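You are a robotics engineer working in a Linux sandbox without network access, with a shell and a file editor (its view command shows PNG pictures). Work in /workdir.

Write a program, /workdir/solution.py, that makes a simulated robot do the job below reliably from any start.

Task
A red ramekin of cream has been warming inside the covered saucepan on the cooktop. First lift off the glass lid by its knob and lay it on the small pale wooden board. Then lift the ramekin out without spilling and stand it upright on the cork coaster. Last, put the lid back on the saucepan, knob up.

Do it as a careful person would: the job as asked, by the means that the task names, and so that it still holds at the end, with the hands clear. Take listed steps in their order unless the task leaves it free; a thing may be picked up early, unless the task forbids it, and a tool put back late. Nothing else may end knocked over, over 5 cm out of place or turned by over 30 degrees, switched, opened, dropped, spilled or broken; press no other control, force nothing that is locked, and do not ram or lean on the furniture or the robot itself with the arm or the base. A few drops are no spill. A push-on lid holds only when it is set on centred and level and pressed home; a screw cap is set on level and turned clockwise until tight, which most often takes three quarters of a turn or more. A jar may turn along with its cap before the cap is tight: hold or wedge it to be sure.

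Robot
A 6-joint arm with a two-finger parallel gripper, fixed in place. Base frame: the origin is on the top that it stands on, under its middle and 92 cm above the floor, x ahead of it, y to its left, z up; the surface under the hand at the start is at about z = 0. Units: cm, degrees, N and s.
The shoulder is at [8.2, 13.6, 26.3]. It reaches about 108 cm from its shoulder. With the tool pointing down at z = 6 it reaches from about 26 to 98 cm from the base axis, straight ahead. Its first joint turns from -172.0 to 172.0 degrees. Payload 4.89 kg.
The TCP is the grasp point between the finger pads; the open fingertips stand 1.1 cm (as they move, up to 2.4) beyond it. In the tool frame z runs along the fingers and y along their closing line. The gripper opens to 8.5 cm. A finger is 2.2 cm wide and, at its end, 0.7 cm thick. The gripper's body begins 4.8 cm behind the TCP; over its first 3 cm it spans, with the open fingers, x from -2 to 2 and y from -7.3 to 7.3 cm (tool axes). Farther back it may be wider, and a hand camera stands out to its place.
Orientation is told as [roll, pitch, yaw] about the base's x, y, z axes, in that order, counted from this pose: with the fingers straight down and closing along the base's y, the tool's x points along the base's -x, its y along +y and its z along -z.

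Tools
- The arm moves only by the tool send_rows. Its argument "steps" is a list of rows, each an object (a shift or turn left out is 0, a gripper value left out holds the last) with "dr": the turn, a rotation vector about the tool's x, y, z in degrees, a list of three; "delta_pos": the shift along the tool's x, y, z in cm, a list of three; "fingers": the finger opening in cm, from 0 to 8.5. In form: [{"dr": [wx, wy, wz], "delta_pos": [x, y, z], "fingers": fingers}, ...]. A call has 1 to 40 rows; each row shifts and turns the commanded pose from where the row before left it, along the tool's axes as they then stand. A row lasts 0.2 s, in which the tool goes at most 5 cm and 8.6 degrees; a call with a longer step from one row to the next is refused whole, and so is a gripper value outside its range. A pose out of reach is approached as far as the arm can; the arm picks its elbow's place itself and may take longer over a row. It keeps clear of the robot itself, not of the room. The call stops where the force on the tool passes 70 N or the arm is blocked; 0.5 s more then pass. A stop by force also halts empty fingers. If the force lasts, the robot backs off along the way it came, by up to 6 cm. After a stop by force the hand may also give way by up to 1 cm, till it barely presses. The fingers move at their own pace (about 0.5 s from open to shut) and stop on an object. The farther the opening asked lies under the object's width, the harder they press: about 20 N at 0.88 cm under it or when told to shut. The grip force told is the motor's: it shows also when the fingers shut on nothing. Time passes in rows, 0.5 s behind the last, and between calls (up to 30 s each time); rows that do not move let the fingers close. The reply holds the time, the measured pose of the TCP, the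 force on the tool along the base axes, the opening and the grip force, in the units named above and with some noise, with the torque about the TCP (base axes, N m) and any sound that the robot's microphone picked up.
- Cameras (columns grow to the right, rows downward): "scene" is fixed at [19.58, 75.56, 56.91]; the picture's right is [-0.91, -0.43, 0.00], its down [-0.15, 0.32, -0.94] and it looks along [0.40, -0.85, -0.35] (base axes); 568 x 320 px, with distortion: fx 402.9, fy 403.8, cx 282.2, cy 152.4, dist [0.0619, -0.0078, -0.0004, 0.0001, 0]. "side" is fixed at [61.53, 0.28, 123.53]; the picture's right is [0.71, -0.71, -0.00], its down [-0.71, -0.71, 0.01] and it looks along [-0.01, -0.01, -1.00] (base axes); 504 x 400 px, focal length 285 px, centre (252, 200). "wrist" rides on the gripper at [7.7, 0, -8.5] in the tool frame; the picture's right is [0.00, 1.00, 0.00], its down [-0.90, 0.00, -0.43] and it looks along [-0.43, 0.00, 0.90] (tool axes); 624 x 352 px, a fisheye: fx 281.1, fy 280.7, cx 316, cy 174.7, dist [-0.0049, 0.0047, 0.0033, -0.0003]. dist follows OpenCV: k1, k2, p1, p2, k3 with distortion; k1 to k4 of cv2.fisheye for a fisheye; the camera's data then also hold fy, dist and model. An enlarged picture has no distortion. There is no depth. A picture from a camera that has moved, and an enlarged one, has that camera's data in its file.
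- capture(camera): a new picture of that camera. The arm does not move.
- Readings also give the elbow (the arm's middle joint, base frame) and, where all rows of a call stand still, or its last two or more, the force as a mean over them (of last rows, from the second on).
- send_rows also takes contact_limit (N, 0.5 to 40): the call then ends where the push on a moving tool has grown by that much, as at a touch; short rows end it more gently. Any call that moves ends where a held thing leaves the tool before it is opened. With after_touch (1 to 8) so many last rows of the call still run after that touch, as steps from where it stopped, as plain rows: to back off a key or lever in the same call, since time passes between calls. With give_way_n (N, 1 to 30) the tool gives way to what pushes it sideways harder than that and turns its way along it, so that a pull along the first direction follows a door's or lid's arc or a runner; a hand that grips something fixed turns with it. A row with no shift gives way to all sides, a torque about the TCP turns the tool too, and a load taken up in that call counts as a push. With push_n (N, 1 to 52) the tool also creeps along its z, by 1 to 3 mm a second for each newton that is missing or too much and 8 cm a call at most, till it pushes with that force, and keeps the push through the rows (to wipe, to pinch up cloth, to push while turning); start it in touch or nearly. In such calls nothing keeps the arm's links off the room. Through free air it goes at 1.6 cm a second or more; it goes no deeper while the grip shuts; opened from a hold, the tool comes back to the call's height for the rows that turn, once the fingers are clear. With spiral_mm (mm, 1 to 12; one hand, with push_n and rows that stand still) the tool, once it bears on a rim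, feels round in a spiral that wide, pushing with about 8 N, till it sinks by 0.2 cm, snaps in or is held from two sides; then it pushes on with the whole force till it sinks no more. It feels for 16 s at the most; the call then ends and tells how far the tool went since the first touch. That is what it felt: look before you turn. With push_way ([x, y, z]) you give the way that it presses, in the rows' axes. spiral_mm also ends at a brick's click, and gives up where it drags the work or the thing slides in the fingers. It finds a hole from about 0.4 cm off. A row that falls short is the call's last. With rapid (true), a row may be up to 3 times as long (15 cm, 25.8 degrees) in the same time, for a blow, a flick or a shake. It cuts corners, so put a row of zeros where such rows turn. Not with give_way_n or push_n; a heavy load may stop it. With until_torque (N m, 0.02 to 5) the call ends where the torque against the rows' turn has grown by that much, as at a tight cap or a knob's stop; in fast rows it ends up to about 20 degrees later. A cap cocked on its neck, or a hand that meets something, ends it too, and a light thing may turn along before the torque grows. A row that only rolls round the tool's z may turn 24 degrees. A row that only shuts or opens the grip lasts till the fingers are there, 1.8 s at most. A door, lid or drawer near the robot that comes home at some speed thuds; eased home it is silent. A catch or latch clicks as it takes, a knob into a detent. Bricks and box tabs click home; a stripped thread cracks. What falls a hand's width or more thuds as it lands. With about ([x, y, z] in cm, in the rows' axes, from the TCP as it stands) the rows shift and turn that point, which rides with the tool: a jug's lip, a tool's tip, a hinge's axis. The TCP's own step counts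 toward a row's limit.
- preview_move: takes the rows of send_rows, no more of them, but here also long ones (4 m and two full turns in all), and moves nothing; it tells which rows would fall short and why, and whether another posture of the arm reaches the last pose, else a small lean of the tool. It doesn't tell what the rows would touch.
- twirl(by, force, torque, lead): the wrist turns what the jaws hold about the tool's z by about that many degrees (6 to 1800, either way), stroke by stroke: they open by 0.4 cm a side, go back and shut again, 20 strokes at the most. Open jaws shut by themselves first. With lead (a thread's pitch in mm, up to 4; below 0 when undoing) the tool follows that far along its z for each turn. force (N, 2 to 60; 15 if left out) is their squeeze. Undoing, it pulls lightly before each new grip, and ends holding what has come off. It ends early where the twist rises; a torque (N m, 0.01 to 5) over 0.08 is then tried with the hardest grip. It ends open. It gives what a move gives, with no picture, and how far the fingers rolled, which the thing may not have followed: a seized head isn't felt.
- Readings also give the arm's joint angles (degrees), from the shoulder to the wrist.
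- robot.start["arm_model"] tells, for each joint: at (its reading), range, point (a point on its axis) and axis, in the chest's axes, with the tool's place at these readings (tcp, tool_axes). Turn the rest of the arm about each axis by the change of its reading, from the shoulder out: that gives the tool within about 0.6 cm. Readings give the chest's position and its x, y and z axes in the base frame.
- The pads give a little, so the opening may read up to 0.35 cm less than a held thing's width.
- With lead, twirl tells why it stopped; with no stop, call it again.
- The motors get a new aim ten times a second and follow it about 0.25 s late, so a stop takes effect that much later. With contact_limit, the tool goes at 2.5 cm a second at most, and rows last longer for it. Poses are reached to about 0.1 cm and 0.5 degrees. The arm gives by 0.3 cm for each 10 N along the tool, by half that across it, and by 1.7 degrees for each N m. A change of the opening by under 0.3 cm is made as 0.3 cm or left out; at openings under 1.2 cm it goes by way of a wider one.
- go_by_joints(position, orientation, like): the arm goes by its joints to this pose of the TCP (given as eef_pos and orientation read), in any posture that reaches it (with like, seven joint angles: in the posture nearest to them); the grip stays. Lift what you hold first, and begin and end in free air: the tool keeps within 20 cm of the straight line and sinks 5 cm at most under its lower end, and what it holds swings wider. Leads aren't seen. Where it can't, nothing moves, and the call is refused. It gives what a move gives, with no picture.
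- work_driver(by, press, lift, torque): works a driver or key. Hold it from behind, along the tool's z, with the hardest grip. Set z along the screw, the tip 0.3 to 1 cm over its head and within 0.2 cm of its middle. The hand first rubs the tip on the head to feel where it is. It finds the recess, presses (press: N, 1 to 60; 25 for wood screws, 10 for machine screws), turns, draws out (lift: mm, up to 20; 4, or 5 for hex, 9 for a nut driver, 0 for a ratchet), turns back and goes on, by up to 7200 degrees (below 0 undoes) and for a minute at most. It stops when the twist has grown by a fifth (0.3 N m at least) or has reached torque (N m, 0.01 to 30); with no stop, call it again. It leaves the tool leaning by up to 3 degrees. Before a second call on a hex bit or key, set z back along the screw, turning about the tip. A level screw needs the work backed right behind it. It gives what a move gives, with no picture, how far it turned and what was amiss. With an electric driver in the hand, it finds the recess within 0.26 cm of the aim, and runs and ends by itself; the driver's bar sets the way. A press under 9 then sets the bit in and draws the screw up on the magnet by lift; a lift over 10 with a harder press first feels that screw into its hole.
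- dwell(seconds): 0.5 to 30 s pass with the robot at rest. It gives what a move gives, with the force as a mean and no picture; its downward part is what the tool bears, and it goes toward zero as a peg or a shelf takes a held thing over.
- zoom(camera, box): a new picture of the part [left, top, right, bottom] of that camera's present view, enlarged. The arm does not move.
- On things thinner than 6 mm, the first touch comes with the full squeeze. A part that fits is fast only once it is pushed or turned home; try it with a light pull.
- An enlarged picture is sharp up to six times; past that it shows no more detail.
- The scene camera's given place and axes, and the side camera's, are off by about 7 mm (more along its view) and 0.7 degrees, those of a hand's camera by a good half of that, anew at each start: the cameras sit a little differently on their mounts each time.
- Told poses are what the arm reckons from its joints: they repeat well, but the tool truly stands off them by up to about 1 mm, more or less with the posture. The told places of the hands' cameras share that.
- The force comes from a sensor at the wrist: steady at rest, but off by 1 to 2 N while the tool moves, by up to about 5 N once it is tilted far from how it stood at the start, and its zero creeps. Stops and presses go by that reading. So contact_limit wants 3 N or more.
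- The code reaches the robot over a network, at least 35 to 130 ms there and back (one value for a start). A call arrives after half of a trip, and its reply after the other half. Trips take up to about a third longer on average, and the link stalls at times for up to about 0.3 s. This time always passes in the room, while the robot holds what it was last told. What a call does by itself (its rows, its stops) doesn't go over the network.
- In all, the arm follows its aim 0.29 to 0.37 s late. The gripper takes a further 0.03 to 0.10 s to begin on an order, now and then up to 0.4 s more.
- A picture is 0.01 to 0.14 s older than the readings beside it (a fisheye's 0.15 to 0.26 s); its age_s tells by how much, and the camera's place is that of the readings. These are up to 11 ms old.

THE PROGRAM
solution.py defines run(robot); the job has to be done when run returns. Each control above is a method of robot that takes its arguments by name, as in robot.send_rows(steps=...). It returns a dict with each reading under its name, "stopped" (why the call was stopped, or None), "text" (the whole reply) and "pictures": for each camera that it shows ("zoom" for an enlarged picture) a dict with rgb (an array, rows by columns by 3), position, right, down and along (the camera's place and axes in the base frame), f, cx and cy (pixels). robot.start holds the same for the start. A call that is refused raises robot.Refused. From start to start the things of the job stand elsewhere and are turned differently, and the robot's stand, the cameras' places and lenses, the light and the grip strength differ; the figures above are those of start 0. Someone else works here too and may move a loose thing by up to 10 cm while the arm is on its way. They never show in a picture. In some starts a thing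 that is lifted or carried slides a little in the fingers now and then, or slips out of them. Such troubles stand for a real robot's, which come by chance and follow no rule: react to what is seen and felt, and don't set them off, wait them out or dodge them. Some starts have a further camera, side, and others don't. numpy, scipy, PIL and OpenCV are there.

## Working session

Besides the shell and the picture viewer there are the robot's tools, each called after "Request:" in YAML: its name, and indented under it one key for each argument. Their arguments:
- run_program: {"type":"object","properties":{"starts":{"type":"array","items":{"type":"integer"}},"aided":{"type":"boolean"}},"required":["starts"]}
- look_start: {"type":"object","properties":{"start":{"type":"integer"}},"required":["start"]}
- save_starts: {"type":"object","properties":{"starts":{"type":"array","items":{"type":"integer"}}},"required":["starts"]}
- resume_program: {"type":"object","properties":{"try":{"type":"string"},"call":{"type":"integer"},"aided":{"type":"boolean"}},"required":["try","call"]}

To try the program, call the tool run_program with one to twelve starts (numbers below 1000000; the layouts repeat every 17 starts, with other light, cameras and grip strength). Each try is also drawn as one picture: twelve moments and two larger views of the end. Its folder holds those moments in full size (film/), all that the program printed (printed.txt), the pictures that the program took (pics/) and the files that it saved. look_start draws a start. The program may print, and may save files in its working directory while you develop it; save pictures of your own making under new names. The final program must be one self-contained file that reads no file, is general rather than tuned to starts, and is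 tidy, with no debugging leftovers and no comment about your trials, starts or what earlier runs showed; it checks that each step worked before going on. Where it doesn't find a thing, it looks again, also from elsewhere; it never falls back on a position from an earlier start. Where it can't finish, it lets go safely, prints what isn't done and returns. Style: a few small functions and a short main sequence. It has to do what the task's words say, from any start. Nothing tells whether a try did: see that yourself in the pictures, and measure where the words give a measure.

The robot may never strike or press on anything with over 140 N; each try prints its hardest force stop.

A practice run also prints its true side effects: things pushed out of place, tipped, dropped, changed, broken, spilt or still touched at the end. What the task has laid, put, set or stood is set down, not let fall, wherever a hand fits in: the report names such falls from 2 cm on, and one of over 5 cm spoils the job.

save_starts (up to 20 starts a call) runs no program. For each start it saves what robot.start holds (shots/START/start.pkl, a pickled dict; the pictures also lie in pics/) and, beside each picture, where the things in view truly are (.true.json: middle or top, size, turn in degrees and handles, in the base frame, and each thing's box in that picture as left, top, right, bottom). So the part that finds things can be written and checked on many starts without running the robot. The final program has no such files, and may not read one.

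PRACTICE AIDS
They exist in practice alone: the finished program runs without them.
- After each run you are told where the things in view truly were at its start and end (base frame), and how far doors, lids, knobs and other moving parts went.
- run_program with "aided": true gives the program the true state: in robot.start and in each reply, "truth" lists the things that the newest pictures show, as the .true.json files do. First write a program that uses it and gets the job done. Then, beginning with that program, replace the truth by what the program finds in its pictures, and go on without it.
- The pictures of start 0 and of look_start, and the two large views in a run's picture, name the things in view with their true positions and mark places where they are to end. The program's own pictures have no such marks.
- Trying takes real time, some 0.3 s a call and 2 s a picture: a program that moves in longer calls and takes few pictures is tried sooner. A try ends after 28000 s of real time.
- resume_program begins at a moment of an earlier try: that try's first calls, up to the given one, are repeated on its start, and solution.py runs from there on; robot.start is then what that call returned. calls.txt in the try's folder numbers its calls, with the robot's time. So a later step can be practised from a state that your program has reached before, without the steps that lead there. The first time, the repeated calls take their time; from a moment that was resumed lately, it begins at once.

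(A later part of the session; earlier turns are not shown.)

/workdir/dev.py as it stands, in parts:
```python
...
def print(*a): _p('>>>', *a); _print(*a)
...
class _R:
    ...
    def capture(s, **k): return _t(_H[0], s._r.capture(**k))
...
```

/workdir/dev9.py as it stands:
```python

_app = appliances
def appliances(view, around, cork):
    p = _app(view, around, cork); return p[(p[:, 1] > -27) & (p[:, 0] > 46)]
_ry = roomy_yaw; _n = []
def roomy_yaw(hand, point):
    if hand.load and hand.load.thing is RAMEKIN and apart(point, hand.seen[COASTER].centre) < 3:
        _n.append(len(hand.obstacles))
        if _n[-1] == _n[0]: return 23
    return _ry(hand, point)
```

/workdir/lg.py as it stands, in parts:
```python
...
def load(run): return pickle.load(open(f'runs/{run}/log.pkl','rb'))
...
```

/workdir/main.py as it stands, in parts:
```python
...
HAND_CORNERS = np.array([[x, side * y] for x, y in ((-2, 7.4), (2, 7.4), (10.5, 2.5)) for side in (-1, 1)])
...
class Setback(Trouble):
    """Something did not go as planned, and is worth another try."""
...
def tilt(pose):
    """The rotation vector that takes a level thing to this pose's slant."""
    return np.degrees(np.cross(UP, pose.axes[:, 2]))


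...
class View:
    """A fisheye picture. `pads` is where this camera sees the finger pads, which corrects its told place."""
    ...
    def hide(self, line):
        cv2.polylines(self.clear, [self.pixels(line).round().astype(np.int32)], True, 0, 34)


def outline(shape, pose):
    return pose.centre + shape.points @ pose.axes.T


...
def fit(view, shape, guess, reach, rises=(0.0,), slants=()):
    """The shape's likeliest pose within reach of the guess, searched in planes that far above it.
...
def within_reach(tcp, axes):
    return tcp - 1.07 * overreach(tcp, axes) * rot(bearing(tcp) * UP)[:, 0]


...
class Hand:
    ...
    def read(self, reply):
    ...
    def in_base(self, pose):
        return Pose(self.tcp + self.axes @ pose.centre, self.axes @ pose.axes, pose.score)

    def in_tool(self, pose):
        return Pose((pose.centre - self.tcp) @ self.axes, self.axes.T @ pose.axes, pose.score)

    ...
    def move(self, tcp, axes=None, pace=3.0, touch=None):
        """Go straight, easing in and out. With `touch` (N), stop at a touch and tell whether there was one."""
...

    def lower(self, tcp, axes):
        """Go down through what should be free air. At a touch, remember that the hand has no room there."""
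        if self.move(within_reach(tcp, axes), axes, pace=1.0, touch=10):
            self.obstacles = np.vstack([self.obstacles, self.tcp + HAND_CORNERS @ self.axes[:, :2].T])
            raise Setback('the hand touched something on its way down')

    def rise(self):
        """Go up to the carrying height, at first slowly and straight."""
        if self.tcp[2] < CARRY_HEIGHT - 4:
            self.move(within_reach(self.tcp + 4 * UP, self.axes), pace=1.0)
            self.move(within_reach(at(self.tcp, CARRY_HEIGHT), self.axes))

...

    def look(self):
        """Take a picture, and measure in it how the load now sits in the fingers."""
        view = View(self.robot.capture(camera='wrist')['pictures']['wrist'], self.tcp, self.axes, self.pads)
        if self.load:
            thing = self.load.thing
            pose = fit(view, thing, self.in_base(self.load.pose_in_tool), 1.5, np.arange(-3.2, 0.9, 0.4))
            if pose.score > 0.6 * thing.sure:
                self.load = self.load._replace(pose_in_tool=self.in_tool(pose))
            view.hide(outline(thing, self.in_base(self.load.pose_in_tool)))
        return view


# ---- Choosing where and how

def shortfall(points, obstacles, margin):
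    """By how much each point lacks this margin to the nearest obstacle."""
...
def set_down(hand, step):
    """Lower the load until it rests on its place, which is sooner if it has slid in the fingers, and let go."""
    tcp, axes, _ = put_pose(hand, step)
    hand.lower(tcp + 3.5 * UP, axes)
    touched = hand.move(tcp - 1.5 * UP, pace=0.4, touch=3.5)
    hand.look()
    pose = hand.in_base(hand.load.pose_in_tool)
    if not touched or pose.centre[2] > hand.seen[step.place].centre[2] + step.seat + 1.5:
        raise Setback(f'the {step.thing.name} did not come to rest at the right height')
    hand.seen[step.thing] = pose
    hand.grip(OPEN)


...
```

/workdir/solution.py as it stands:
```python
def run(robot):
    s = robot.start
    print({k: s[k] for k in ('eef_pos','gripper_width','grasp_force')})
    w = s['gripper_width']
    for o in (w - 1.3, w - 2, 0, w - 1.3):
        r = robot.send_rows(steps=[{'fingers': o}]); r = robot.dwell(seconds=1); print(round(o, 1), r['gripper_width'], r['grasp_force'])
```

```bash
cd /workdir && nproc && cat > t53.py <<'EOF'
import pickle,numpy as np,main as M,cv2,sys
from multiprocessing import Pool
np.set_printoptions(suppress=True,linewidth=200)
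cv2.setNumThreads(1)
H=pickle.load(open('held.pkl','rb'))
def one(k):
    f,i,name,lens,tcp,axes,t,w,pads=H[k]
    th=M.RAMEKIN if name=='ramekin' else M.LID
    if abs(w-th.width)>0.6: return None
    v=M.View(lens,tcp,axes,M.Pose(*pads))
    c=np.array(t['centre'])+(2.1 if name=='ramekin' else -1.7)*M.UP
    if np.linalg.norm(c-(tcp-th.grip_height*M.UP))>3.8: return None
    rng=np.random.default_rng(k); out=[]
    for rep in range(3 if name=='ramekin' else 1):
        g=M.Pose(tcp-th.grip_height*M.UP+(0.2*axes[:,0] if name=='ramekin' else 0)+rng.normal(0,0.15,3),M.rot(rng.normal(0,1.5,3)*[1,1,0]))
        old=M.fit(v,th,g,1.5,np.arange(-3.2,0.9,0.4))
        near=M.fit(v,th,g,1.5,np.arange(-0.8,0.9,0.4)); far=M.fit(v,th,g,1.5,np.arange(-3.2,-1.1,0.4))
        out.append((f,i,name,(tcp-th.grip_height*M.UP-c)[2],t['tilt'],*[(np.linalg.norm(p.centre-c),np.linalg.norm(M.tilt(p)),p.score) for p in (old,near,far)]))
    return out
with Pool() as p: R=[r for o in p.map(one,range(len(H))) if o for r in o]
pickle.dump(R,open('t53.pkl','wb'))
EOF
OMP_NUM_THREADS=1 OPENBLAS_NUM_THREADS=1 timeout 570 python t53.py; cat > t54.py <<'EOF'
import pickle,numpy as np
np.set_printoptions(suppress=True,linewidth=200,precision=2)
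R=pickle.load(open('t53.pkl','rb'))
for name in('ramekin','lid'):
    S=[r for r in R if r[2]==name]; print(name,len(S))
    for r in S:
        old,near,far=r[5:]
        new=far if far[2]>near[2]+0.12 else near
        if old[0]>0.7 or new[0]>0.7 or abs(new[1]-r[4])>4.5 or r[3]>0.9: print(r[0][5:20],r[1],'slid %.1f tilt %d'%(r[3],r[4]),np.array(old),np.array(near),np.array(far),'BAD' if new[0]>0.7 else '')
    d=np.array([r[7][2]-r[6][2] for r in S if r[3]<0.9]); print('far-near for unslid',np.percentile(d,[50,90,99,100]))
    e=np.array([abs(r[6][1]-r[4]) for r in S if r[3]<0.9]); print('tilt err',np.percentile(e,[50,90,99,100]))
EOF
python t54.py
```

```text
2
ramekin 438
007_start0/log. 17 slid 0.9 tilt 0 [0.12 0.84 0.64] [0.35 2.26 0.58] [0.12 0.84 0.64] 
007_start0/log. 17 slid 0.9 tilt 0 [0.1  0.68 0.58] [0.1  0.68 0.58] [0.35 2.12 0.7 ] 
007_start0/log. 17 slid 0.9 tilt 0 [0.34 2.46 0.58] [0.34 2.46 0.58] [0.47 0.9  0.54] 
007_start0/log. 18 slid 1.0 tilt 0 [0.09 0.77 0.71] [0.36 1.26 0.59] [0.09 0.77 0.71] 
007_start0/log. 18 slid 1.0 tilt 0 [0.64 1.68 0.53] [0.64 1.68 0.53] [0.39 1.61 0.45] 
007_start0/log. 18 slid 1.0 tilt 0 [0.4  1.58 0.62] [0.33 2.47 0.66] [0.4  1.58 0.62] 
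007_start14/log 17 slid 0.9 tilt 0 [0.23 2.89 0.66] [0.23 2.89 0.66] [0.24 3.   0.7 ] 
007_start14/log 17 slid 0.9 tilt 0 [0.23 2.76 0.51] [0.61 2.83 0.62] [0.23 2.76 0.51] 
007_start14/log 17 slid 0.9 tilt 0 [0.3  3.28 0.63] [0.6  2.72 0.69] [0.3  3.28 0.63] 
007_start14/log 18 slid 1.0 tilt 3 [0.2  2.26 0.51] [0.2  2.26 0.51] [0.55 4.7  0.39] 
007_start14/log 18 slid 1.0 tilt 3 [0.14 4.3  0.62] [0.14 4.3  0.62] [0.14 2.09 0.59] 
007_start14/log 18 slid 1.0 tilt 3 [0.19 2.29 0.63] [0.39 0.34 0.6 ] [0.19 2.29 0.63] 
007_start15/log 17 slid 1.0 tilt 0 [0.08 0.72 0.61] [0.08 0.72 0.61] [0.24 2.07 0.69] 
007_start15/log 17 slid 1.0 tilt 0 [0.08 0.69 0.6 ] [0.35 1.84 0.47] [0.08 0.69 0.6 ] 
007_start15/log 17 slid 1.0 tilt 0 [0.2  1.39 0.6 ] [0.2  1.39 0.6 ] [0.4  0.65 0.58] 
007_start15/log 18 slid 1.1 tilt 2 [0.13 1.46 0.73] [0.14 1.46 0.5 ] [0.13 1.46 0.73] 
007_start15/log 18 slid 1.1 tilt 2 [0.4  2.01 0.73] [0.4  2.01 0.73] [0.14 1.45 0.45] 
007_start15/log 18 slid 1.1 tilt 2 [0.4  1.34 0.59] [0.4  1.34 0.59] [0.51 2.95 0.56] 
007_start16/log 17 slid 1.1 tilt 0 [0.1  1.08 0.75] [0.7  3.16 0.54] [0.1  1.08 0.75] 
007_start16/log 17 slid 1.1 tilt 0 [0.09 1.27 0.68] [0.4  0.82 0.75] [0.09 1.27 0.68] 
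007_start16/log 17 slid 1.1 tilt 0 [0.09 1.16 0.65] [0.49 2.1  0.75] [0.09 1.16 0.65] 
007_start16/log 18 slid 1.1 tilt 2 [0.19 3.41 0.48] [0.48 3.03 0.65] [0.19 3.41 0.48] 
007_start16/log 18 slid 1.1 tilt 2 [0.19 3.33 0.55] [0.71 1.8  0.53] [0.19 3.33 0.55] BAD
007_start16/log 18 slid 1.1 tilt 2 [0.7  1.79 0.6 ] [0.7  1.79 0.6 ] [0.54 1.65 0.57] BAD
007_start20/log 18 slid 1.0 tilt 0 [0.05 0.92 0.52] [0.55 0.89 0.53] [0.05 0.92 0.52] 
007_start20/log 18 slid 1.0 tilt 0 [0.07 1.09 0.61] [0.73 5.59 0.39] [0.07 1.09 0.61] 
007_start20/log 18 slid 1.0 tilt 0 [0.06 0.99 0.7 ] [0.06 0.99 0.7 ] [0.07 1.11 0.68] 
007_start20/log 19 slid 0.9 tilt 3 [0.22 2.88 0.7 ] [0.4  1.01 0.48] [0.22 2.88 0.7 ] 
007_start20/log 19 slid 0.9 tilt 3 [0.43 2.65 0.65] [0.4  1.02 0.57] [0.43 2.65 0.65] 
007_start20/log 19 slid 0.9 tilt 3 [0.22 2.96 0.68] [0.44 2.48 0.47] [0.22 2.96 0.68] 
007_start6/log. 17 slid 1.0 tilt 0 [0.46 0.52 0.63] [0.23 0.7  0.55] [0.46 0.52 0.63] 
007_start6/log. 17 slid 1.0 tilt 0 [0.13 0.95 0.68] [0.13 0.95 0.68] [0.46 0.54 0.56] 
007_start6/log. 17 slid 1.0 tilt 0 [0.13 0.95 0.63] [0.2  1.52 0.58] [0.13 0.95 0.63] 
007_start6/log. 18 slid 1.0 tilt 0 [0.07 0.77 0.62] [0.24 1.55 0.46] [0.07 0.77 0.62] 
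007_start6/log. 18 slid 1.0 tilt 0 [0.07 0.82 0.63] [0.53 1.63 0.34] [0.07 0.82 0.63] 
007_start6/log. 18 slid 1.0 tilt 0 [0.38 0.87 0.64] [0.24 1.5  0.48] [0.38 0.87 0.64] 
009_start17/log 17 slid 2.3 tilt 2 [0.08 2.51 0.65] [2.6  3.25 0.05] [0.08 2.51 0.65] 
009_start17/log 17 slid 2.3 tilt 2 [0.08 2.52 0.69] [1.78 7.71 0.14] [0.08 2.52 0.69] 
009_start17/log 17 slid 2.3 tilt 2 [0.3  4.39 0.58] [0.66 7.68 0.08] [0.3  4.39 0.58] 
009_start17/log 18 slid 2.3 tilt 3 [0.59 1.59 0.57] [ 2.03 10.26  0.08] [0.59 1.59 0.57] 
009_start17/log 18 slid 2.3 tilt 3 [0.33 5.82 0.69] [0.87 7.33 0.16] [0.33 5.82 0.69] 
009_start17/log 18 slid 2.3 tilt 3 [0.59 1.67 0.64] [1.09 6.01 0.19] [0.59 1.67 0.64] 
009_start22/log 17 slid 1.1 tilt 0 [0.03 1.07 0.69] [0.33 2.57 0.58] [0.03 1.07 0.69] 
009_start22/log 17 slid 1.1 tilt 0 [0.06 0.68 0.55] [0.59 1.2  0.67] [0.06 0.68 0.55] 
009_start22/log 17 slid 1.1 tilt 0 [0.05 0.71 0.68] [0.63 1.5  0.61] [0.05 0.71 0.68] 
009_start22/log 18 slid 1.1 tilt 1 [0.06 3.08 0.74] [0.06 3.08 0.74] [0.38 2.22 0.66] 
009_start22/log 18 slid 1.1 tilt 1 [0.13 1.72 0.71] [0.13 1.72 0.71] [0.08 2.37 0.69] 
009_start22/log 18 slid 1.1 tilt 1 [0.46 1.12 0.54] [0.46 1.12 0.54] [0.34 2.64 0.68] 
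009_start23/log 17 slid 0.9 tilt 1 [0.18 3.2  0.52] [0.17 3.1  0.49] [0.18 3.2  0.52] 
009_start23/log 17 slid 0.9 tilt 1 [0.18 3.2  0.57] [0.32 2.52 0.6 ] [0.18 3.2  0.57] 
009_start23/log 17 slid 0.9 tilt 1 [0.66 5.11 0.51] [0.32 2.36 0.39] [0.66 5.11 0.51] 
009_start23/log 18 slid 0.9 tilt 2 [0.19 0.68 0.59] [0.19 0.68 0.59] [0.66 1.51 0.57] 
009_start23/log 18 slid 0.9 tilt 2 [0.33 1.09 0.55] [0.3  1.05 0.62] [0.33 1.09 0.55] 
009_start23/log 18 slid 0.9 tilt 2 [0.66 1.47 0.62] [0.16 2.28 0.46] [0.66 1.47 0.62] 
009_start24/log 17 slid 1.0 tilt 0 [0.09 0.65 0.68] [0.3  2.08 0.4 ] [0.09 0.65 0.68] 
009_start24/log 17 slid 1.0 tilt 0 [0.1  1.46 0.66] [0.25 2.45 0.65] [0.1  1.46 0.66] 
009_start24/log 17 slid 1.0 tilt 0 [0.08 0.78 0.63] [0.79 3.71 0.35] [0.08 0.78 0.63] 
009_start24/log 18 slid 1.0 tilt 1 [0.06 0.26 0.66] [0.77 4.2  0.26] [0.06 0.26 0.66] 
009_start24/log 18 slid 1.0 tilt 1 [0.04 0.33 0.66] [0.04 0.42 0.58] [0.04 0.33 0.66] 
009_start24/log 18 slid 1.0 tilt 1 [0.06 0.21 0.66] [0.71 5.54 0.35] [0.06 0.21 0.66] 
009_start27/log 17 slid 1.1 tilt 5 [0.26 5.11 0.63] [0.35 2.75 0.62] [0.26 5.11 0.63] 
009_start27/log 17 slid 1.1 tilt 5 [0.26 5.   0.51] [0.56 3.29 0.49] [0.26 5.   0.51] 
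009_start27/log 17 slid 1.1 tilt 5 [0.26 5.39 0.55] [0.59 2.24 0.46] [0.26 5.39 0.55] 
009_start27/log 18 slid 1.1 tilt 2 [0.23 1.38 0.6 ] [0.28 3.2  0.53] [0.23 1.38 0.6 ] 
009_start27/log 18 slid 1.1 tilt 2 [0.07 2.24 0.53] [0.07 2.24 0.53] [0.25 1.41 0.57] 
009_start27/log 18 slid 1.1 tilt 2 [0.36 2.03 0.61] [0.36 2.03 0.61] [0.26 1.45 0.6 ] 
009_start29/log 17 slid 1.1 tilt 0 [0.05 0.63 0.68] [0.56 0.89 0.49] [0.05 0.63 0.68] 
009_start29/log 17 slid 1.1 tilt 0 [0.6  0.8  0.61] [0.6  0.8  0.61] [0.42 1.43 0.72] 
009_start29/log 17 slid 1.1 tilt 0 [0.61 0.85 0.6 ] [0.61 0.85 0.6 ] [0.38 0.94 0.52] 
009_start29/log 18 slid 1.0 tilt 1 [0.05 1.06 0.73] [0.28 2.47 0.78] [0.05 1.06 0.73] 
009_start29/log 18 slid 1.0 tilt 1 [0.05 1.15 0.8 ] [0.05 1.15 0.8 ] [0.07 1.47 0.75] 
009_start29/log 18 slid 1.0 tilt 1 [0.28 2.63 0.7 ] [0.48 3.32 0.64] [0.28 2.63 0.7 ] 
009_start33/log 17 slid 1.0 tilt 0 [0.06 0.66 0.55] [0.5  3.29 0.66] [0.06 0.66 0.55] 
009_start33/log 17 slid 1.0 tilt 0 [0.1  0.99 0.57] [1.07 2.37 0.36] [0.1  0.99 0.57] 
009_start33/log 17 slid 1.0 tilt 0 [0.06 0.66 0.66] [0.52 3.33 0.41] [0.06 0.66 0.66] 
009_start33/log 18 slid 1.0 tilt 1 [0.04 0.74 0.52] [0.29 0.97 0.66] [0.04 0.74 0.52] 
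009_start33/log 18 slid 1.0 tilt 1 [0.03 0.71 0.64] [0.06 1.01 0.71] [0.03 0.71 0.64] 
009_start33/log 18 slid 1.0 tilt 1 [0.03 0.72 0.69] [0.33 1.29 0.51] [0.03 0.72 0.69] 
009_start45/log 17 slid 1.0 tilt 3 [0.4  2.22 0.64] [0.4  2.22 0.64] [0.41 2.33 0.68] 
009_start45/log 17 slid 1.0 tilt 3 [0.12 4.01 0.57] [0.12 4.01 0.57] [0.31 0.83 0.65] 
009_start45/log 17 slid 1.0 tilt 3 [0.24 0.44 0.52] [0.24 0.44 0.52] [1.17 3.49 0.41] 
009_start45/log 18 slid 0.9 tilt 1 [0.06 0.48 0.7 ] [0.27 1.74 0.63] [0.06 0.48 0.7 ] 
009_start45/log 18 slid 0.9 tilt 1 [0.07 0.59 0.73] [0.27 1.62 0.49] [0.07 0.59 0.73] 
009_start45/log 18 slid 0.9 tilt 1 [0.07 0.66 0.65] [0.27 1.53 0.72] [0.07 0.66 0.65] 
009_start45/log 19 slid 1.4 tilt 1 [0.05 1.61 0.72] [0.03 1.59 0.46] [0.05 1.61 0.72] 
009_start45/log 19 slid 1.4 tilt 1 [0.04 1.69 0.66] [1.51 5.97 0.13] [0.04 1.69 0.66] 
009_start45/log 19 slid 1.4 tilt 1 [0.21 1.92 0.66] [1.5  4.4  0.35] [0.21 1.92 0.66] 
009_start45/log 20 slid 1.4 tilt 4 [0.17 3.1  0.69] [1.11 4.63 0.35] [0.17 3.1  0.69] 
009_start45/log 20 slid 1.4 tilt 4 [0.17 3.1  0.73] [0.61 6.59 0.36] [0.17 3.1  0.73] 
009_start45/log 20 slid 1.4 tilt 4 [0.17 2.98 0.59] [0.47 0.87 0.43] [0.17 2.98 0.59] 
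011_start17/log 17 slid 3.1 tilt 0 [0.06 0.82 0.68] [ 2.32 16.32  0.06] [0.06 0.82 0.68] 
011_start17/log 17 slid 3.1 tilt 0 [0.32 3.16 0.78] [ 2.51 11.52  0.04] [0.32 3.16 0.78] 
011_start17/log 17 slid 3.1 tilt 0 [0.05 0.68 0.53] [4.32 2.49 0.04] [0.05 0.68 0.53] 
011_start17/log 18 slid 3.2 tilt 5 [0.27 2.32 0.6 ] [2.42 9.84 0.08] [0.27 2.32 0.6 ] 
011_start17/log 18 slid 3.2 tilt 5 [0.51 4.9  0.66] [2.93 7.36 0.09] [0.51 4.9  0.66] 
011_start17/log 18 slid 3.2 tilt 5 [0.25 4.17 0.73] [1.69 6.76 0.1 ] [0.25 4.17 0.73] 
011_start23/log 17 slid 0.9 tilt 0 [0.52 0.32 0.6 ] [0.52 0.32 0.6 ] [0.65 1.02 0.58] 
011_start23/log 17 slid 0.9 tilt 0 [0.52 0.28 0.53] [0.28 0.93 0.43] [0.67 1.1  0.53] 
011_start23/log 17 slid 0.9 tilt 0 [0.54 0.36 0.58] [0.54 0.36 0.58] [0.67 1.09 0.57] 
011_start23/log 18 slid 0.9 tilt 1 [0.61 3.11 0.62] [0.39 4.08 0.45] [0.61 3.11 0.62] 
011_start23/log 18 slid 0.9 tilt 1 [0.15 0.06 0.57] [0.15 0.06 0.57] [0.7  0.48 0.51] 
011_start23/log 18 slid 0.9 tilt 1 [0.15 0.07 0.56] [0.32 1.64 0.46] [0.15 0.07 0.56] 
021_start5/log. 18 slid 0.1 tilt 0 [3.76 9.97 0.59] [0.06 1.94 0.7 ] [3.76 9.97 0.59] 
025_start6/log. 29 slid 0.6 tilt 0 [0.92 1.55 0.6 ] [0.42 0.97 0.56] [0.91 1.53 0.63] 
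026_start28/log 29 slid 1.0 tilt 0 [0.1  0.67 0.64] [0.1  0.67 0.64] [0.15 1.83 0.64] 
026_start28/log 29 slid 1.0 tilt 0 [0.36 1.12 0.73] [0.36 1.12 0.73] [0.08 1.29 0.67] 
026_start28/log 29 slid 1.0 tilt 0 [0.11 0.58 0.73] [0.11 0.58 0.73] [0.49 3.97 0.6 ] 
026_start28/log 30 slid 1.0 tilt 1 [0.13 0.67 0.71] [0.13 0.67 0.71] [0.12 0.9  0.54] 
026_start28/log 30 slid 1.0 tilt 1 [0.39 1.21 0.69] [0.39 1.21 0.69] [0.41 0.63 0.53] 
026_start28/log 30 slid 1.0 tilt 1 [0.12 1.2  0.72] [0.12 1.2  0.72] [0.41 0.67 0.71] 
026_start28/log 31 slid 1.0 tilt 0 [0.39 1.6  0.56] [0.39 1.6  0.56] [0.11 0.66 0.41] 
026_start28/log 31 slid 1.0 tilt 0 [0.11 0.67 0.66] [0.39 1.57 0.69] [0.11 0.67 0.66] 
026_start28/log 31 slid 1.0 tilt 0 [0.11 0.76 0.6 ] [0.39 1.56 0.56] [0.11 0.76 0.6 ] 
026_start28/log 32 slid 1.0 tilt 0 [0.09 0.39 0.74] [0.09 0.39 0.74] [0.48 0.85 0.66] 
026_start28/log 32 slid 1.0 tilt 0 [0.32 1.99 0.69] [0.32 1.99 0.69] [0.5  2.02 0.74] 
026_start28/log 32 slid 1.0 tilt 0 [0.1  0.56 0.76] [0.11 0.64 0.58] [0.1  0.56 0.76] 
026_start6/log. 33 slid 0.8 tilt 0 [0.34 1.03 0.64] [0.31 1.08 0.59] [0.75 3.16 0.76] BAD
037_start3517/l 22 slid 0.9 tilt 6 [0.24 7.3  0.48] [0.42 4.53 0.65] [0.24 7.3  0.48] 
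037_start3517/l 22 slid 0.9 tilt 6 [0.23 5.1  0.53] [0.34 2.75 0.58] [0.23 5.1  0.53] 
037_start3517/l 22 slid 0.9 tilt 6 [0.28 6.58 0.56] [0.28 6.58 0.56] [0.11 4.47 0.53] 
037_start3517/l 23 slid 1.2 tilt 3 [0.41 2.26 0.61] [0.41 2.26 0.61] [0.38 0.46 0.74] 
037_start3517/l 23 slid 1.2 tilt 3 [0.14 3.5  0.7 ] [0.38 0.43 0.51] [0.14 3.5  0.7 ] 
037_start3517/l 23 slid 1.2 tilt 3 [0.14 3.56 0.73] [0.59 3.12 0.55] [0.14 3.56 0.73] 
039_start3517/l 20 slid 3.2 tilt 1 [0.3  3.42 0.6 ] [ 1.67 14.04  0.12] [0.3  3.42 0.6 ] 
039_start3517/l 20 slid 3.2 tilt 1 [0.04 0.63 0.72] [1.62 6.87 0.19] [0.04 0.63 0.72] 
039_start3517/l 20 slid 3.2 tilt 1 [0.05 0.74 0.62] [2.43 9.31 0.08] [0.05 0.74 0.62] 
039_start3517/l 21 slid 3.1 tilt 0 [0.08 0.74 0.72] [0.58 3.56 0.07] [0.08 0.74 0.72] 
039_start3517/l 21 slid 3.1 tilt 0 [0.08 0.8  0.72] [ 2.63 11.69  0.1 ] [0.08 0.8  0.72] 
039_start3517/l 21 slid 3.1 tilt 0 [0.08 0.9  0.69] [ 2.69 11.48  0.08] [0.08 0.9  0.69] 
039_start3517/l 22 slid 3.1 tilt 1 [0.12 0.24 0.78] [0.54 3.01 0.08] [0.12 0.24 0.78] 
039_start3517/l 22 slid 3.1 tilt 1 [0.12 0.23 0.8 ] [0.53 3.04 0.08] [0.12 0.23 0.8 ] 
039_start3517/l 22 slid 3.1 tilt 1 [0.13 0.46 0.74] [0.26 4.67 0.1 ] [0.13 0.46 0.74] 
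039_start3517/l 29 slid -0.4 tilt 9 [4.05 5.51 0.58] [0.5  3.23 0.54] [4.05 5.51 0.58] 
039_start3517/l 29 slid -0.4 tilt 9 [3.34 6.73 0.61] [0.33 7.38 0.55] [3.34 6.73 0.61] 
039_start3517/l 29 slid -0.4 tilt 9 [3.48 7.44 0.6 ] [0.39 3.62 0.55] [3.48 7.44 0.6 ] 
039_start3517/l 30 slid -0.5 tilt 16 [3.73 1.9  0.54] [ 0.64 10.61  0.43] [3.73 1.9  0.54] 
039_start3517/l 30 slid -0.5 tilt 16 [3.83 2.27 0.52] [0.8  6.1  0.46] [3.83 2.27 0.52] BAD
039_start3517/l 30 slid -0.5 tilt 16 [3.41 4.69 0.52] [0.77 6.98 0.41] [3.41 4.69 0.52] BAD
039_start3517/l 35 slid 3.2 tilt 0 [0.1  1.32 0.78] [3.46 6.64 0.15] [0.1  1.32 0.78] 
039_start3517/l 35 slid 3.2 tilt 0 [0.14 2.95 0.79] [3.6  5.95 0.17] [0.14 2.95 0.79] 
039_start3517/l 35 slid 3.2 tilt 0 [0.1  1.25 0.71] [4.47 2.79 0.22] [0.1  1.25 0.71] 
039_start3517/l 39 slid 3.0 tilt 1 [0.06 1.77 0.73] [3.59 4.24 0.22] [0.06 1.77 0.73] 
039_start3517/l 39 slid 3.0 tilt 1 [0.07 1.85 0.73] [3.91 4.15 0.19] [0.07 1.85 0.73] 
039_start3517/l 39 slid 3.0 tilt 1 [0.07 1.82 0.75] [3.61 3.58 0.18] [0.07 1.82 0.75] 
far-near for unslid [-0.06  0.06  0.24  0.24]
tilt err [0.6  1.87 5.39 9.9 ]
lid 292
007_start14/log 11 slid 0.4 tilt 5 [0.72 1.7  0.63] [0.16 4.79 0.59] [0.72 1.7  0.63] 
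025_start18/log 29 slid 0.9 tilt 6 [0.77 6.86 0.58] [0.17 5.74 0.41] [0.77 6.86 0.58] BAD
026_start6/log. 44 slid -0.0 tilt 0 [0.29 6.76 0.5 ] [0.29 6.76 0.5 ] [1.85 4.51 0.38] 
far-near for unslid [-0.02  0.07  0.16  0.21]
tilt err [0.42 1.04 3.08 6.76]
```

```bash
cd /workdir && python - <<'EOF'
s = open('main.py').read()
i, j = s.index('    def look(self):'), s.index('# ---- Choosing where')
s = s[:i] + '''    def look(self):
        """Take a picture, and measure in it how the load sits in the fingers: much as before, or else far lower."""
        view = View(self.robot.capture(camera='wrist')['pictures']['wrist'], self.tcp, self.axes, self.pads)
        if self.load:
            thing = self.load.thing
            for rises in (np.arange(-1.6, 0.9, 0.4), np.arange(-3.2, -1.5, 0.4)):
                pose = fit(view, thing, self.in_base(self.load.pose_in_tool), 1.5, rises)
                if pose.score > 0.4:
                    self.load = self.load._replace(pose_in_tool=self.in_tool(pose))
                    break
            view.hide(outline(thing, self.in_base(self.load.pose_in_tool)))
        return view


''' + s[j:]
open('main.py', 'w').write(s)
s = open('t53.py').read()
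i, j = s.index('        old=M.fit'), s.index('    return out')
s = s[:i] + '''        p=M.fit(v,th,g,1.5,np.arange(-1.6,0.9,0.4)); s0=p.score
        if p.score<=0.4: p=M.fit(v,th,g,1.5,np.arange(-3.2,-1.5,0.4))
        out.append((f,i,name,(tcp-th.grip_height*M.UP-c)[2],t['tilt'],np.linalg.norm(p.centre-c),np.linalg.norm(M.tilt(p)),p.score,s0))
''' + s[j:]
open('t53.py', 'w').write(s)
EOF
OMP_NUM_THREADS=1 OPENBLAS_NUM_THREADS=1 timeout 570 python t53.py; cat > t54.py <<'EOF'
import pickle,numpy as np
np.set_printoptions(suppress=True,linewidth=200,precision=2)
R=pickle.load(open('t53.pkl','rb'))
for name in('ramekin','lid'):
    S=[r for r in R if r[2]==name]; print(name,len(S))
    for r in S:
        if r[5]>0.75 or abs(r[6]-r[4])>5 or r[7]<0.45 or (r[8]<=0.4 and r[3]<2): print(r[0][5:20],r[1],'slid %.1f tilt %d'%(r[3],r[4]),np.array(r[5:]))
    print('err',np.percentile([r[5] for r in S],[50,90,99,100]),'tilt err',np.percentile([abs(r[6]-r[4]) for r in S],[50,90,99,100]))
EOF
python t54.py
```

```text
ramekin 438
009_start17/log 17 slid 2.3 tilt 2 [0.51 0.92 0.41 0.41]
009_start17/log 18 slid 2.3 tilt 3 [0.57 1.71 0.43 0.43]
009_start45/log 19 slid 1.4 tilt 1 [0.55 6.55 0.67 0.67]
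027_start19/log 31 slid 0.1 tilt 0 [0.05 0.98 0.45 0.45]
039_start3517/l 29 slid -0.4 tilt 9 [0.5  3.23 0.54 0.54]
039_start3517/l 29 slid -0.4 tilt 9 [0.39 3.62 0.55 0.55]
039_start3517/l 30 slid -0.5 tilt 16 [0.66 9.95 0.5  0.5 ]
039_start3517/l 30 slid -0.5 tilt 16 [2.74 4.52 0.5  0.5 ]
039_start3517/l 30 slid -0.5 tilt 16 [2.   7.99 0.51 0.51]
err [0.11 0.39 0.66 2.74] tilt err [ 0.66  1.95  5.49 11.48]
lid 292
013_start27/log 12 slid -0.0 tilt 1 [0.09 2.01 0.44 0.44]
025_start18/log 29 slid 0.9 tilt 6 [0.17 5.74 0.41 0.41]
026_start6/log. 44 slid -0.0 tilt 0 [0.29 6.76 0.5  0.5 ]
err [0.11 0.19 0.49 0.54] tilt err [0.43 1.53 4.49 6.76]
```

```bash
cd /workdir && python - <<'EOF'
s = open('main.py').read()
def rep(a, b):
    global s
    assert s.count(a) == 1, (s.count(a), a)
    s = s.replace(a, b)
i, j = s.index('    def lower(self'), s.index('    def rise(self')
s = s[:i] + '''    def mark_no_room(self):
        """Remember that something is in the way of the hand as it now stands, so that it comes turned next time."""
        self.obstacles = np.vstack([self.obstacles, self.tcp + HAND_CORNERS @ self.axes[:, :2].T])

    def lower(self, tcp, axes):
        """Go down through what should be free air."""
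        if self.move(within_reach(tcp, axes), axes, pace=1.0, touch=10):
            self.mark_no_room()
            raise Setback('the hand touched something on its way down')

''' + s[j:]
rep("""        raise Setback(f'the {step.thing.name} did not come to rest""", """        hand.mark_no_room()
        raise Setback(f'the {step.thing.name} did not come to rest""")
open('main.py', 'w').write(s)
EOF
cat main.py dev.py dev9.py > solution.py
```

```text
(no output)
```

Request:
run_program:
  starts: [3517]
  aided: true

```text
start 3517: the program ran to its end; ended at 260 s after 106 calls; force stops 0; side effects: none; picture: runs/041_start3517/film.png
truly, at the start (base frame, cm): saucepan lid middle [91.0, 27.8, 17.7], turned -45.0 degrees; wooden trivet middle [57.3, 13.9, 1.5], turned -15.0 degrees; ramekin middle [91.0, 27.8, 8.8], turned -45.0 degrees; cork coaster middle [41.8, -22.0, 0.4], turned -134.0 degrees; saucepan middle [96.9, 21.9, 11.1], turned -45.0 degrees; air fryer temperature dial middle [51.6, -38.4, 27.9], turned to 0.0 degrees (shut 0.0, open 180.0); air fryer time dial middle [45.5, -44.5, 27.9], turned to 0.0 degrees (shut 0.0, open 180.0); microwave time dial middle [53.7, -18.5, 14.0], turned to 0.0 degrees (shut 0.0, open 240.0); air fryer middle [49.5, -42.4, 14.9], turned -135.0 degrees; microwave start button middle [52.7, -20.9, 6.0], slid to -0.0 (shut 0.0, open 0.3); air fryer basket middle [44.8, -37.7, 6.7], slid to 0.0 (shut 0.0, open 19.0); microwave middle [78.4, -19.0, 13.0], turned -135.0 degrees; microwave door middle [70.9, -4.3, 13.7], turned to 0.0 degrees (shut 0.0, open 95.0); wine glass middle [38.5, -56.2, 13.1], turned -45.0 degrees
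truly, at the end (base frame, cm): saucepan lid middle [91.1, 27.8, 17.7], turned -45.0 degrees; wooden trivet middle [57.4, 14.1, 1.5], turned -14.0 degrees; ramekin middle [41.9, -22.0, 2.9], turned -30.0 degrees; cork coaster middle [41.8, -22.0, 0.4], turned -134.0 degrees; saucepan middle [96.9, 21.9, 11.1], turned -45.0 degrees; microwave time dial middle [53.7, -18.5, 14.0], turned to 0.0 degrees (shut 0.0, open 240.0); microwave stop button middle [56.1, -17.5, 6.0], slid to -0.0 (shut 0.0, open 0.3); air fryer temperature dial middle [51.6, -38.4, 27.9], turned to 0.0 degrees (shut 0.0, open 180.0); microwave door middle [70.9, -4.3, 13.7], turned to 0.0 degrees (shut 0.0, open 95.0); microwave start button middle [52.7, -20.9, 6.0], slid to -0.0 (shut 0.0, open 0.3); air fryer time dial middle [45.5, -44.5, 27.9], turned to 0.0 degrees (shut 0.0, open 180.0); microwave middle [78.4, -19.0, 13.0], turned -135.0 degrees; air fryer middle [49.5, -42.4, 14.9], turned -135.0 degrees; air fryer basket middle [44.8, -37.7, 6.7], slid to 0.0 (shut 0.0, open 19.0)
truly, parts that move: air fryer temperature dial turns from 0 (shut) to 180 (open) degrees: 0 at the start, 0 to 0 on the way, 0 at the end; air fryer time dial turns from 0 (shut) to 180 (open) degrees: 0 at the start, 0 to 0 on the way, 0 at the end; microwave time dial turns from 0 (shut) to 240 (open) degrees: 0 at the start, 0 to 0 on the way, 0 at the end; microwave start button slides from 0 (shut) to 3 (open) mm: -0 at the start, -0 to -0 on the way, -0 at the end; air fryer basket slides from 0 (shut) to 190 (open) mm: 0 at the start, 0 to 0 on the way, 0 at the end; microwave door turns from 0 (shut) to 95 (open) degrees: 0 at the start, 0 to 0 on the way, 0 at the end; microwave stop button slides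 from 0 (shut) to 3 (open) mm: -0 at the start, -0 to -0 on the way, -0 at the end; right cooktop dial turns from 0 (shut) to 150 (open) degrees: 0 at the start, 0 to 0 on the way, 0 at the end
Done: lay the lid on the board.
Done: stand the ramekin on the coaster.
Setback: the lid slipped out of the fingers.
Done: put the lid back on the saucepan.
```

```bash
cd /workdir && cut -c1-170 runs/041_start3517/dbg.txt | grep -v "  fit\|  mid" | grep ">>>\|stopped\|-2[0-9]\.[0-9] *[0-9]\.[0-9]\]"
```

```text
mv t80 [57.5 13.8  7.1] ori [0.5, -5.5, 15.1] err [0.03 0.01 1.99] F [0.2, 0.7, -1.1] T [-0.14, -0.07, 0.03] w 4.05 elb 121.9 stopped in row 13: the force on the tool cha
>>> Done: lay the lid on the board.
mv t152 [ 42.2 -22.    1.5] ori [0.4, 0.4, 22.9] err [-0.   -0.01  1.62] F [0.0, 1.4, -0.1] T [-0.18, 0.0, 0.01] w 7.95 elb 136.6 stopped in row 14: the force on the tool
mv t156 [ 42.  -21.8   7.5] ori [0.7, 0.3, 22.6] err [-0.02 -0.02 -0.06] F [-4.9, 4.1, -3.5] T  w 8.4 elb 136.1  
>>> Done: stand the ramekin on the coaster.
>>> Setback: the lid slipped out of the fingers.
mv t243 [91.2 27.9 19.5] ori [-0.8, -5.8, 18.2] err [ 0.06 -0.02  1.87] F [-1.0, -0.2, -2.2] T [0.06, -0.03, 0.01] w 4.05 elb 32.7 stopped in row 13: the force on the too
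>>> Done: put the lid back on the saucepan.
```

```bash
cd /workdir && sed -i 's/return 23/return 35/' dev9.py && cat main.py dev.py dev9.py > solution.py
```

```text
(no output)
```

Request:
run_program:
  starts: [15]
  aided: true

```text
start 15: the program ran to its end; ended at 326 s after 124 calls; force stops 0; side effects: none; picture: runs/042_start15/film.png
truly, at the start (base frame, cm): saucepan lid middle [91.0, 27.8, 17.7], turned -45.0 degrees; wooden trivet middle [57.3, 13.9, 1.5], turned -15.0 degrees; ramekin middle [91.0, 27.8, 8.8], turned -45.0 degrees; cork coaster middle [41.8, -22.0, 0.4], turned -134.0 degrees; saucepan middle [96.9, 21.9, 11.1], turned -45.0 degrees; right cooktop dial middle [73.7, 32.4, 5.5], turned to 0.0 degrees (shut 0.0, open 150.0)
truly, at the end (base frame, cm): saucepan lid middle [91.1, 27.7, 17.8], turned -45.0 degrees; wooden trivet middle [57.3, 13.9, 1.5], turned -15.0 degrees; ramekin middle [41.6, -22.3, 2.9], turned -101.0 degrees; cork coaster middle [41.8, -22.0, 0.4], turned -134.0 degrees; saucepan middle [96.9, 21.9, 11.1], turned -45.0 degrees; microwave time dial middle [53.7, -18.5, 14.0], turned to 0.0 degrees (shut 0.0, open 240.0); microwave stop button middle [56.1, -17.5, 6.0], slid to -0.0 (shut 0.0, open 0.3); air fryer temperature dial middle [51.5, -38.5, 27.9], turned to 0.0 degrees (shut 0.0, open 180.0); microwave door middle [70.9, -4.3, 13.7], turned to 0.0 degrees (shut 0.0, open 95.0); microwave start button middle [52.7, -20.9, 6.0], slid to -0.0 (shut 0.0, open 0.3); air fryer time dial middle [45.5, -44.6, 27.9], turned to 0.0 degrees (shut 0.0, open 180.0); microwave middle [78.4, -19.0, 13.0], turned -135.0 degrees; air fryer middle [49.5, -42.5, 14.9], turned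 -135.0 degrees; air fryer basket middle [44.7, -37.8, 6.7], slid to 0.0 (shut 0.0, open 19.0)
truly, parts that move: right cooktop dial turns from 0 (shut) to 150 (open) degrees: 0 at the start, 0 to 0 on the way, 0 at the end; microwave time dial turns from 0 (shut) to 240 (open) degrees: 0 at the start, 0 to 0 on the way, 0 at the end; microwave stop button slides from 0 (shut) to 3 (open) mm: -0 at the start, -0 to -0 on the way, -0 at the end; air fryer temperature dial turns from 0 (shut) to 180 (open) degrees: 0 at the start, 0 to 0 on the way, 0 at the end; microwave door turns from 0 (shut) to 95 (open) degrees: 0 at the start, 0 to 0 on the way, 0 at the end; microwave start button slides from 0 (shut) to 3 (open) mm: -0 at the start, -0 to -0 on the way, -0 at the end; air fryer time dial turns from 0 (shut) to 180 (open) degrees: 0 at the start, 0 to 0 on the way, 0 at the end; air fryer basket slides from 0 (shut) to 190 (open) mm: 0 at the start, 0 to 0 on the way, 0 at the end
Done: lay the lid on the board.
Setback: the hand touched something on its way down.
Done: stand the ramekin on the coaster.
Done: put the lid back on the saucepan.
```

```bash
cd /workdir && cut -c1-170 runs/042_start15/dbg.txt | grep -v "  fit\|  mid" | grep ">>>\|stopped\|-2[0-9]\.[0-9] *[0-9]\.[0-9]\]"
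```

```text
mv t79 [57.2 13.6  7.2] ori [0.5, -4.9, 15.1] err [0.02 0.02 1.66] F [0.7, -0.8, -2.2] T [-0.05, -0.07, 0.06] w 4.04 elb 122.2 stopped in row 14: the force on the tool ch
>>> Done: lay the lid on the board.
mv t145 [ 42.  -22.1   6.3] ori [-0.2, -0.9, 35.1] err [-0.04  0.12  3.74] F [-0.6, 0.7, -2.6] T [0.03, 0.06, 0.01] w 8.12 elb 136.0 stopped in row 18: the force on the t
>>> Setback: the hand touched something on its way down.
mv t169 [91.  27.9  7.8] ori [-0.1, -0.5, 17.8] err [-0.03  0.02  0.98] F [0.4, 0.0, -1.7] T [0.01, 0.07, 0.01] w 8.12 elb 32.3 stopped in row 11: the force on the tool c
mv t244 [ 41.6 -22.2   6.4] ori [0.3, 0.3, -37.4] err [ 0.08  0.02 -0.08] F [-0.1, -0.1, -1.3] T [0.0, -0.01, 0.02] w 8.12 elb 136.8  
mv t247 [ 41.6 -22.2   1.4] ori [0.3, 0.3, -37.4] err [-0.   -0.05  1.54] F [-0.2, -0.1, -0.8] T [-0.01, -0.03, 0.02] w 8.12 elb 137.3 stopped in row 14: the force on the
mv t252 [ 41.6 -22.2   7.5] ori [0.5, 0.3, -37.3] err [-0.01  0.03 -0.14] F [2.0, 2.9, -2.4] T  w 8.44 elb 136.6  
>>> Done: stand the ramekin on the coaster.
mv t308 [91.  27.6 19. ] ori [0.0, -5.0, 18.2] err [0.01 0.01 1.71] F [0.7, 0.1, -2.6] T [-0.02, 0.1, 0.01] w 4.04 elb 33.1 stopped in row 14: the force on the tool chang
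>>> Done: put the lid back on the saucepan.
```

```bash
cd /workdir && cp main.py main_v8.py && cat main.py dev.py > solution.py && python -c "print([(s, s%17) for s in (210,214,219,204,205,206,207,208,209,211,212,213)])"
```

```text
[(210, 6), (214, 10), (219, 15), (204, 0), (205, 1), (206, 2), (207, 3), (208, 4), (209, 5), (211, 7), (212, 8), (213, 9)]
```

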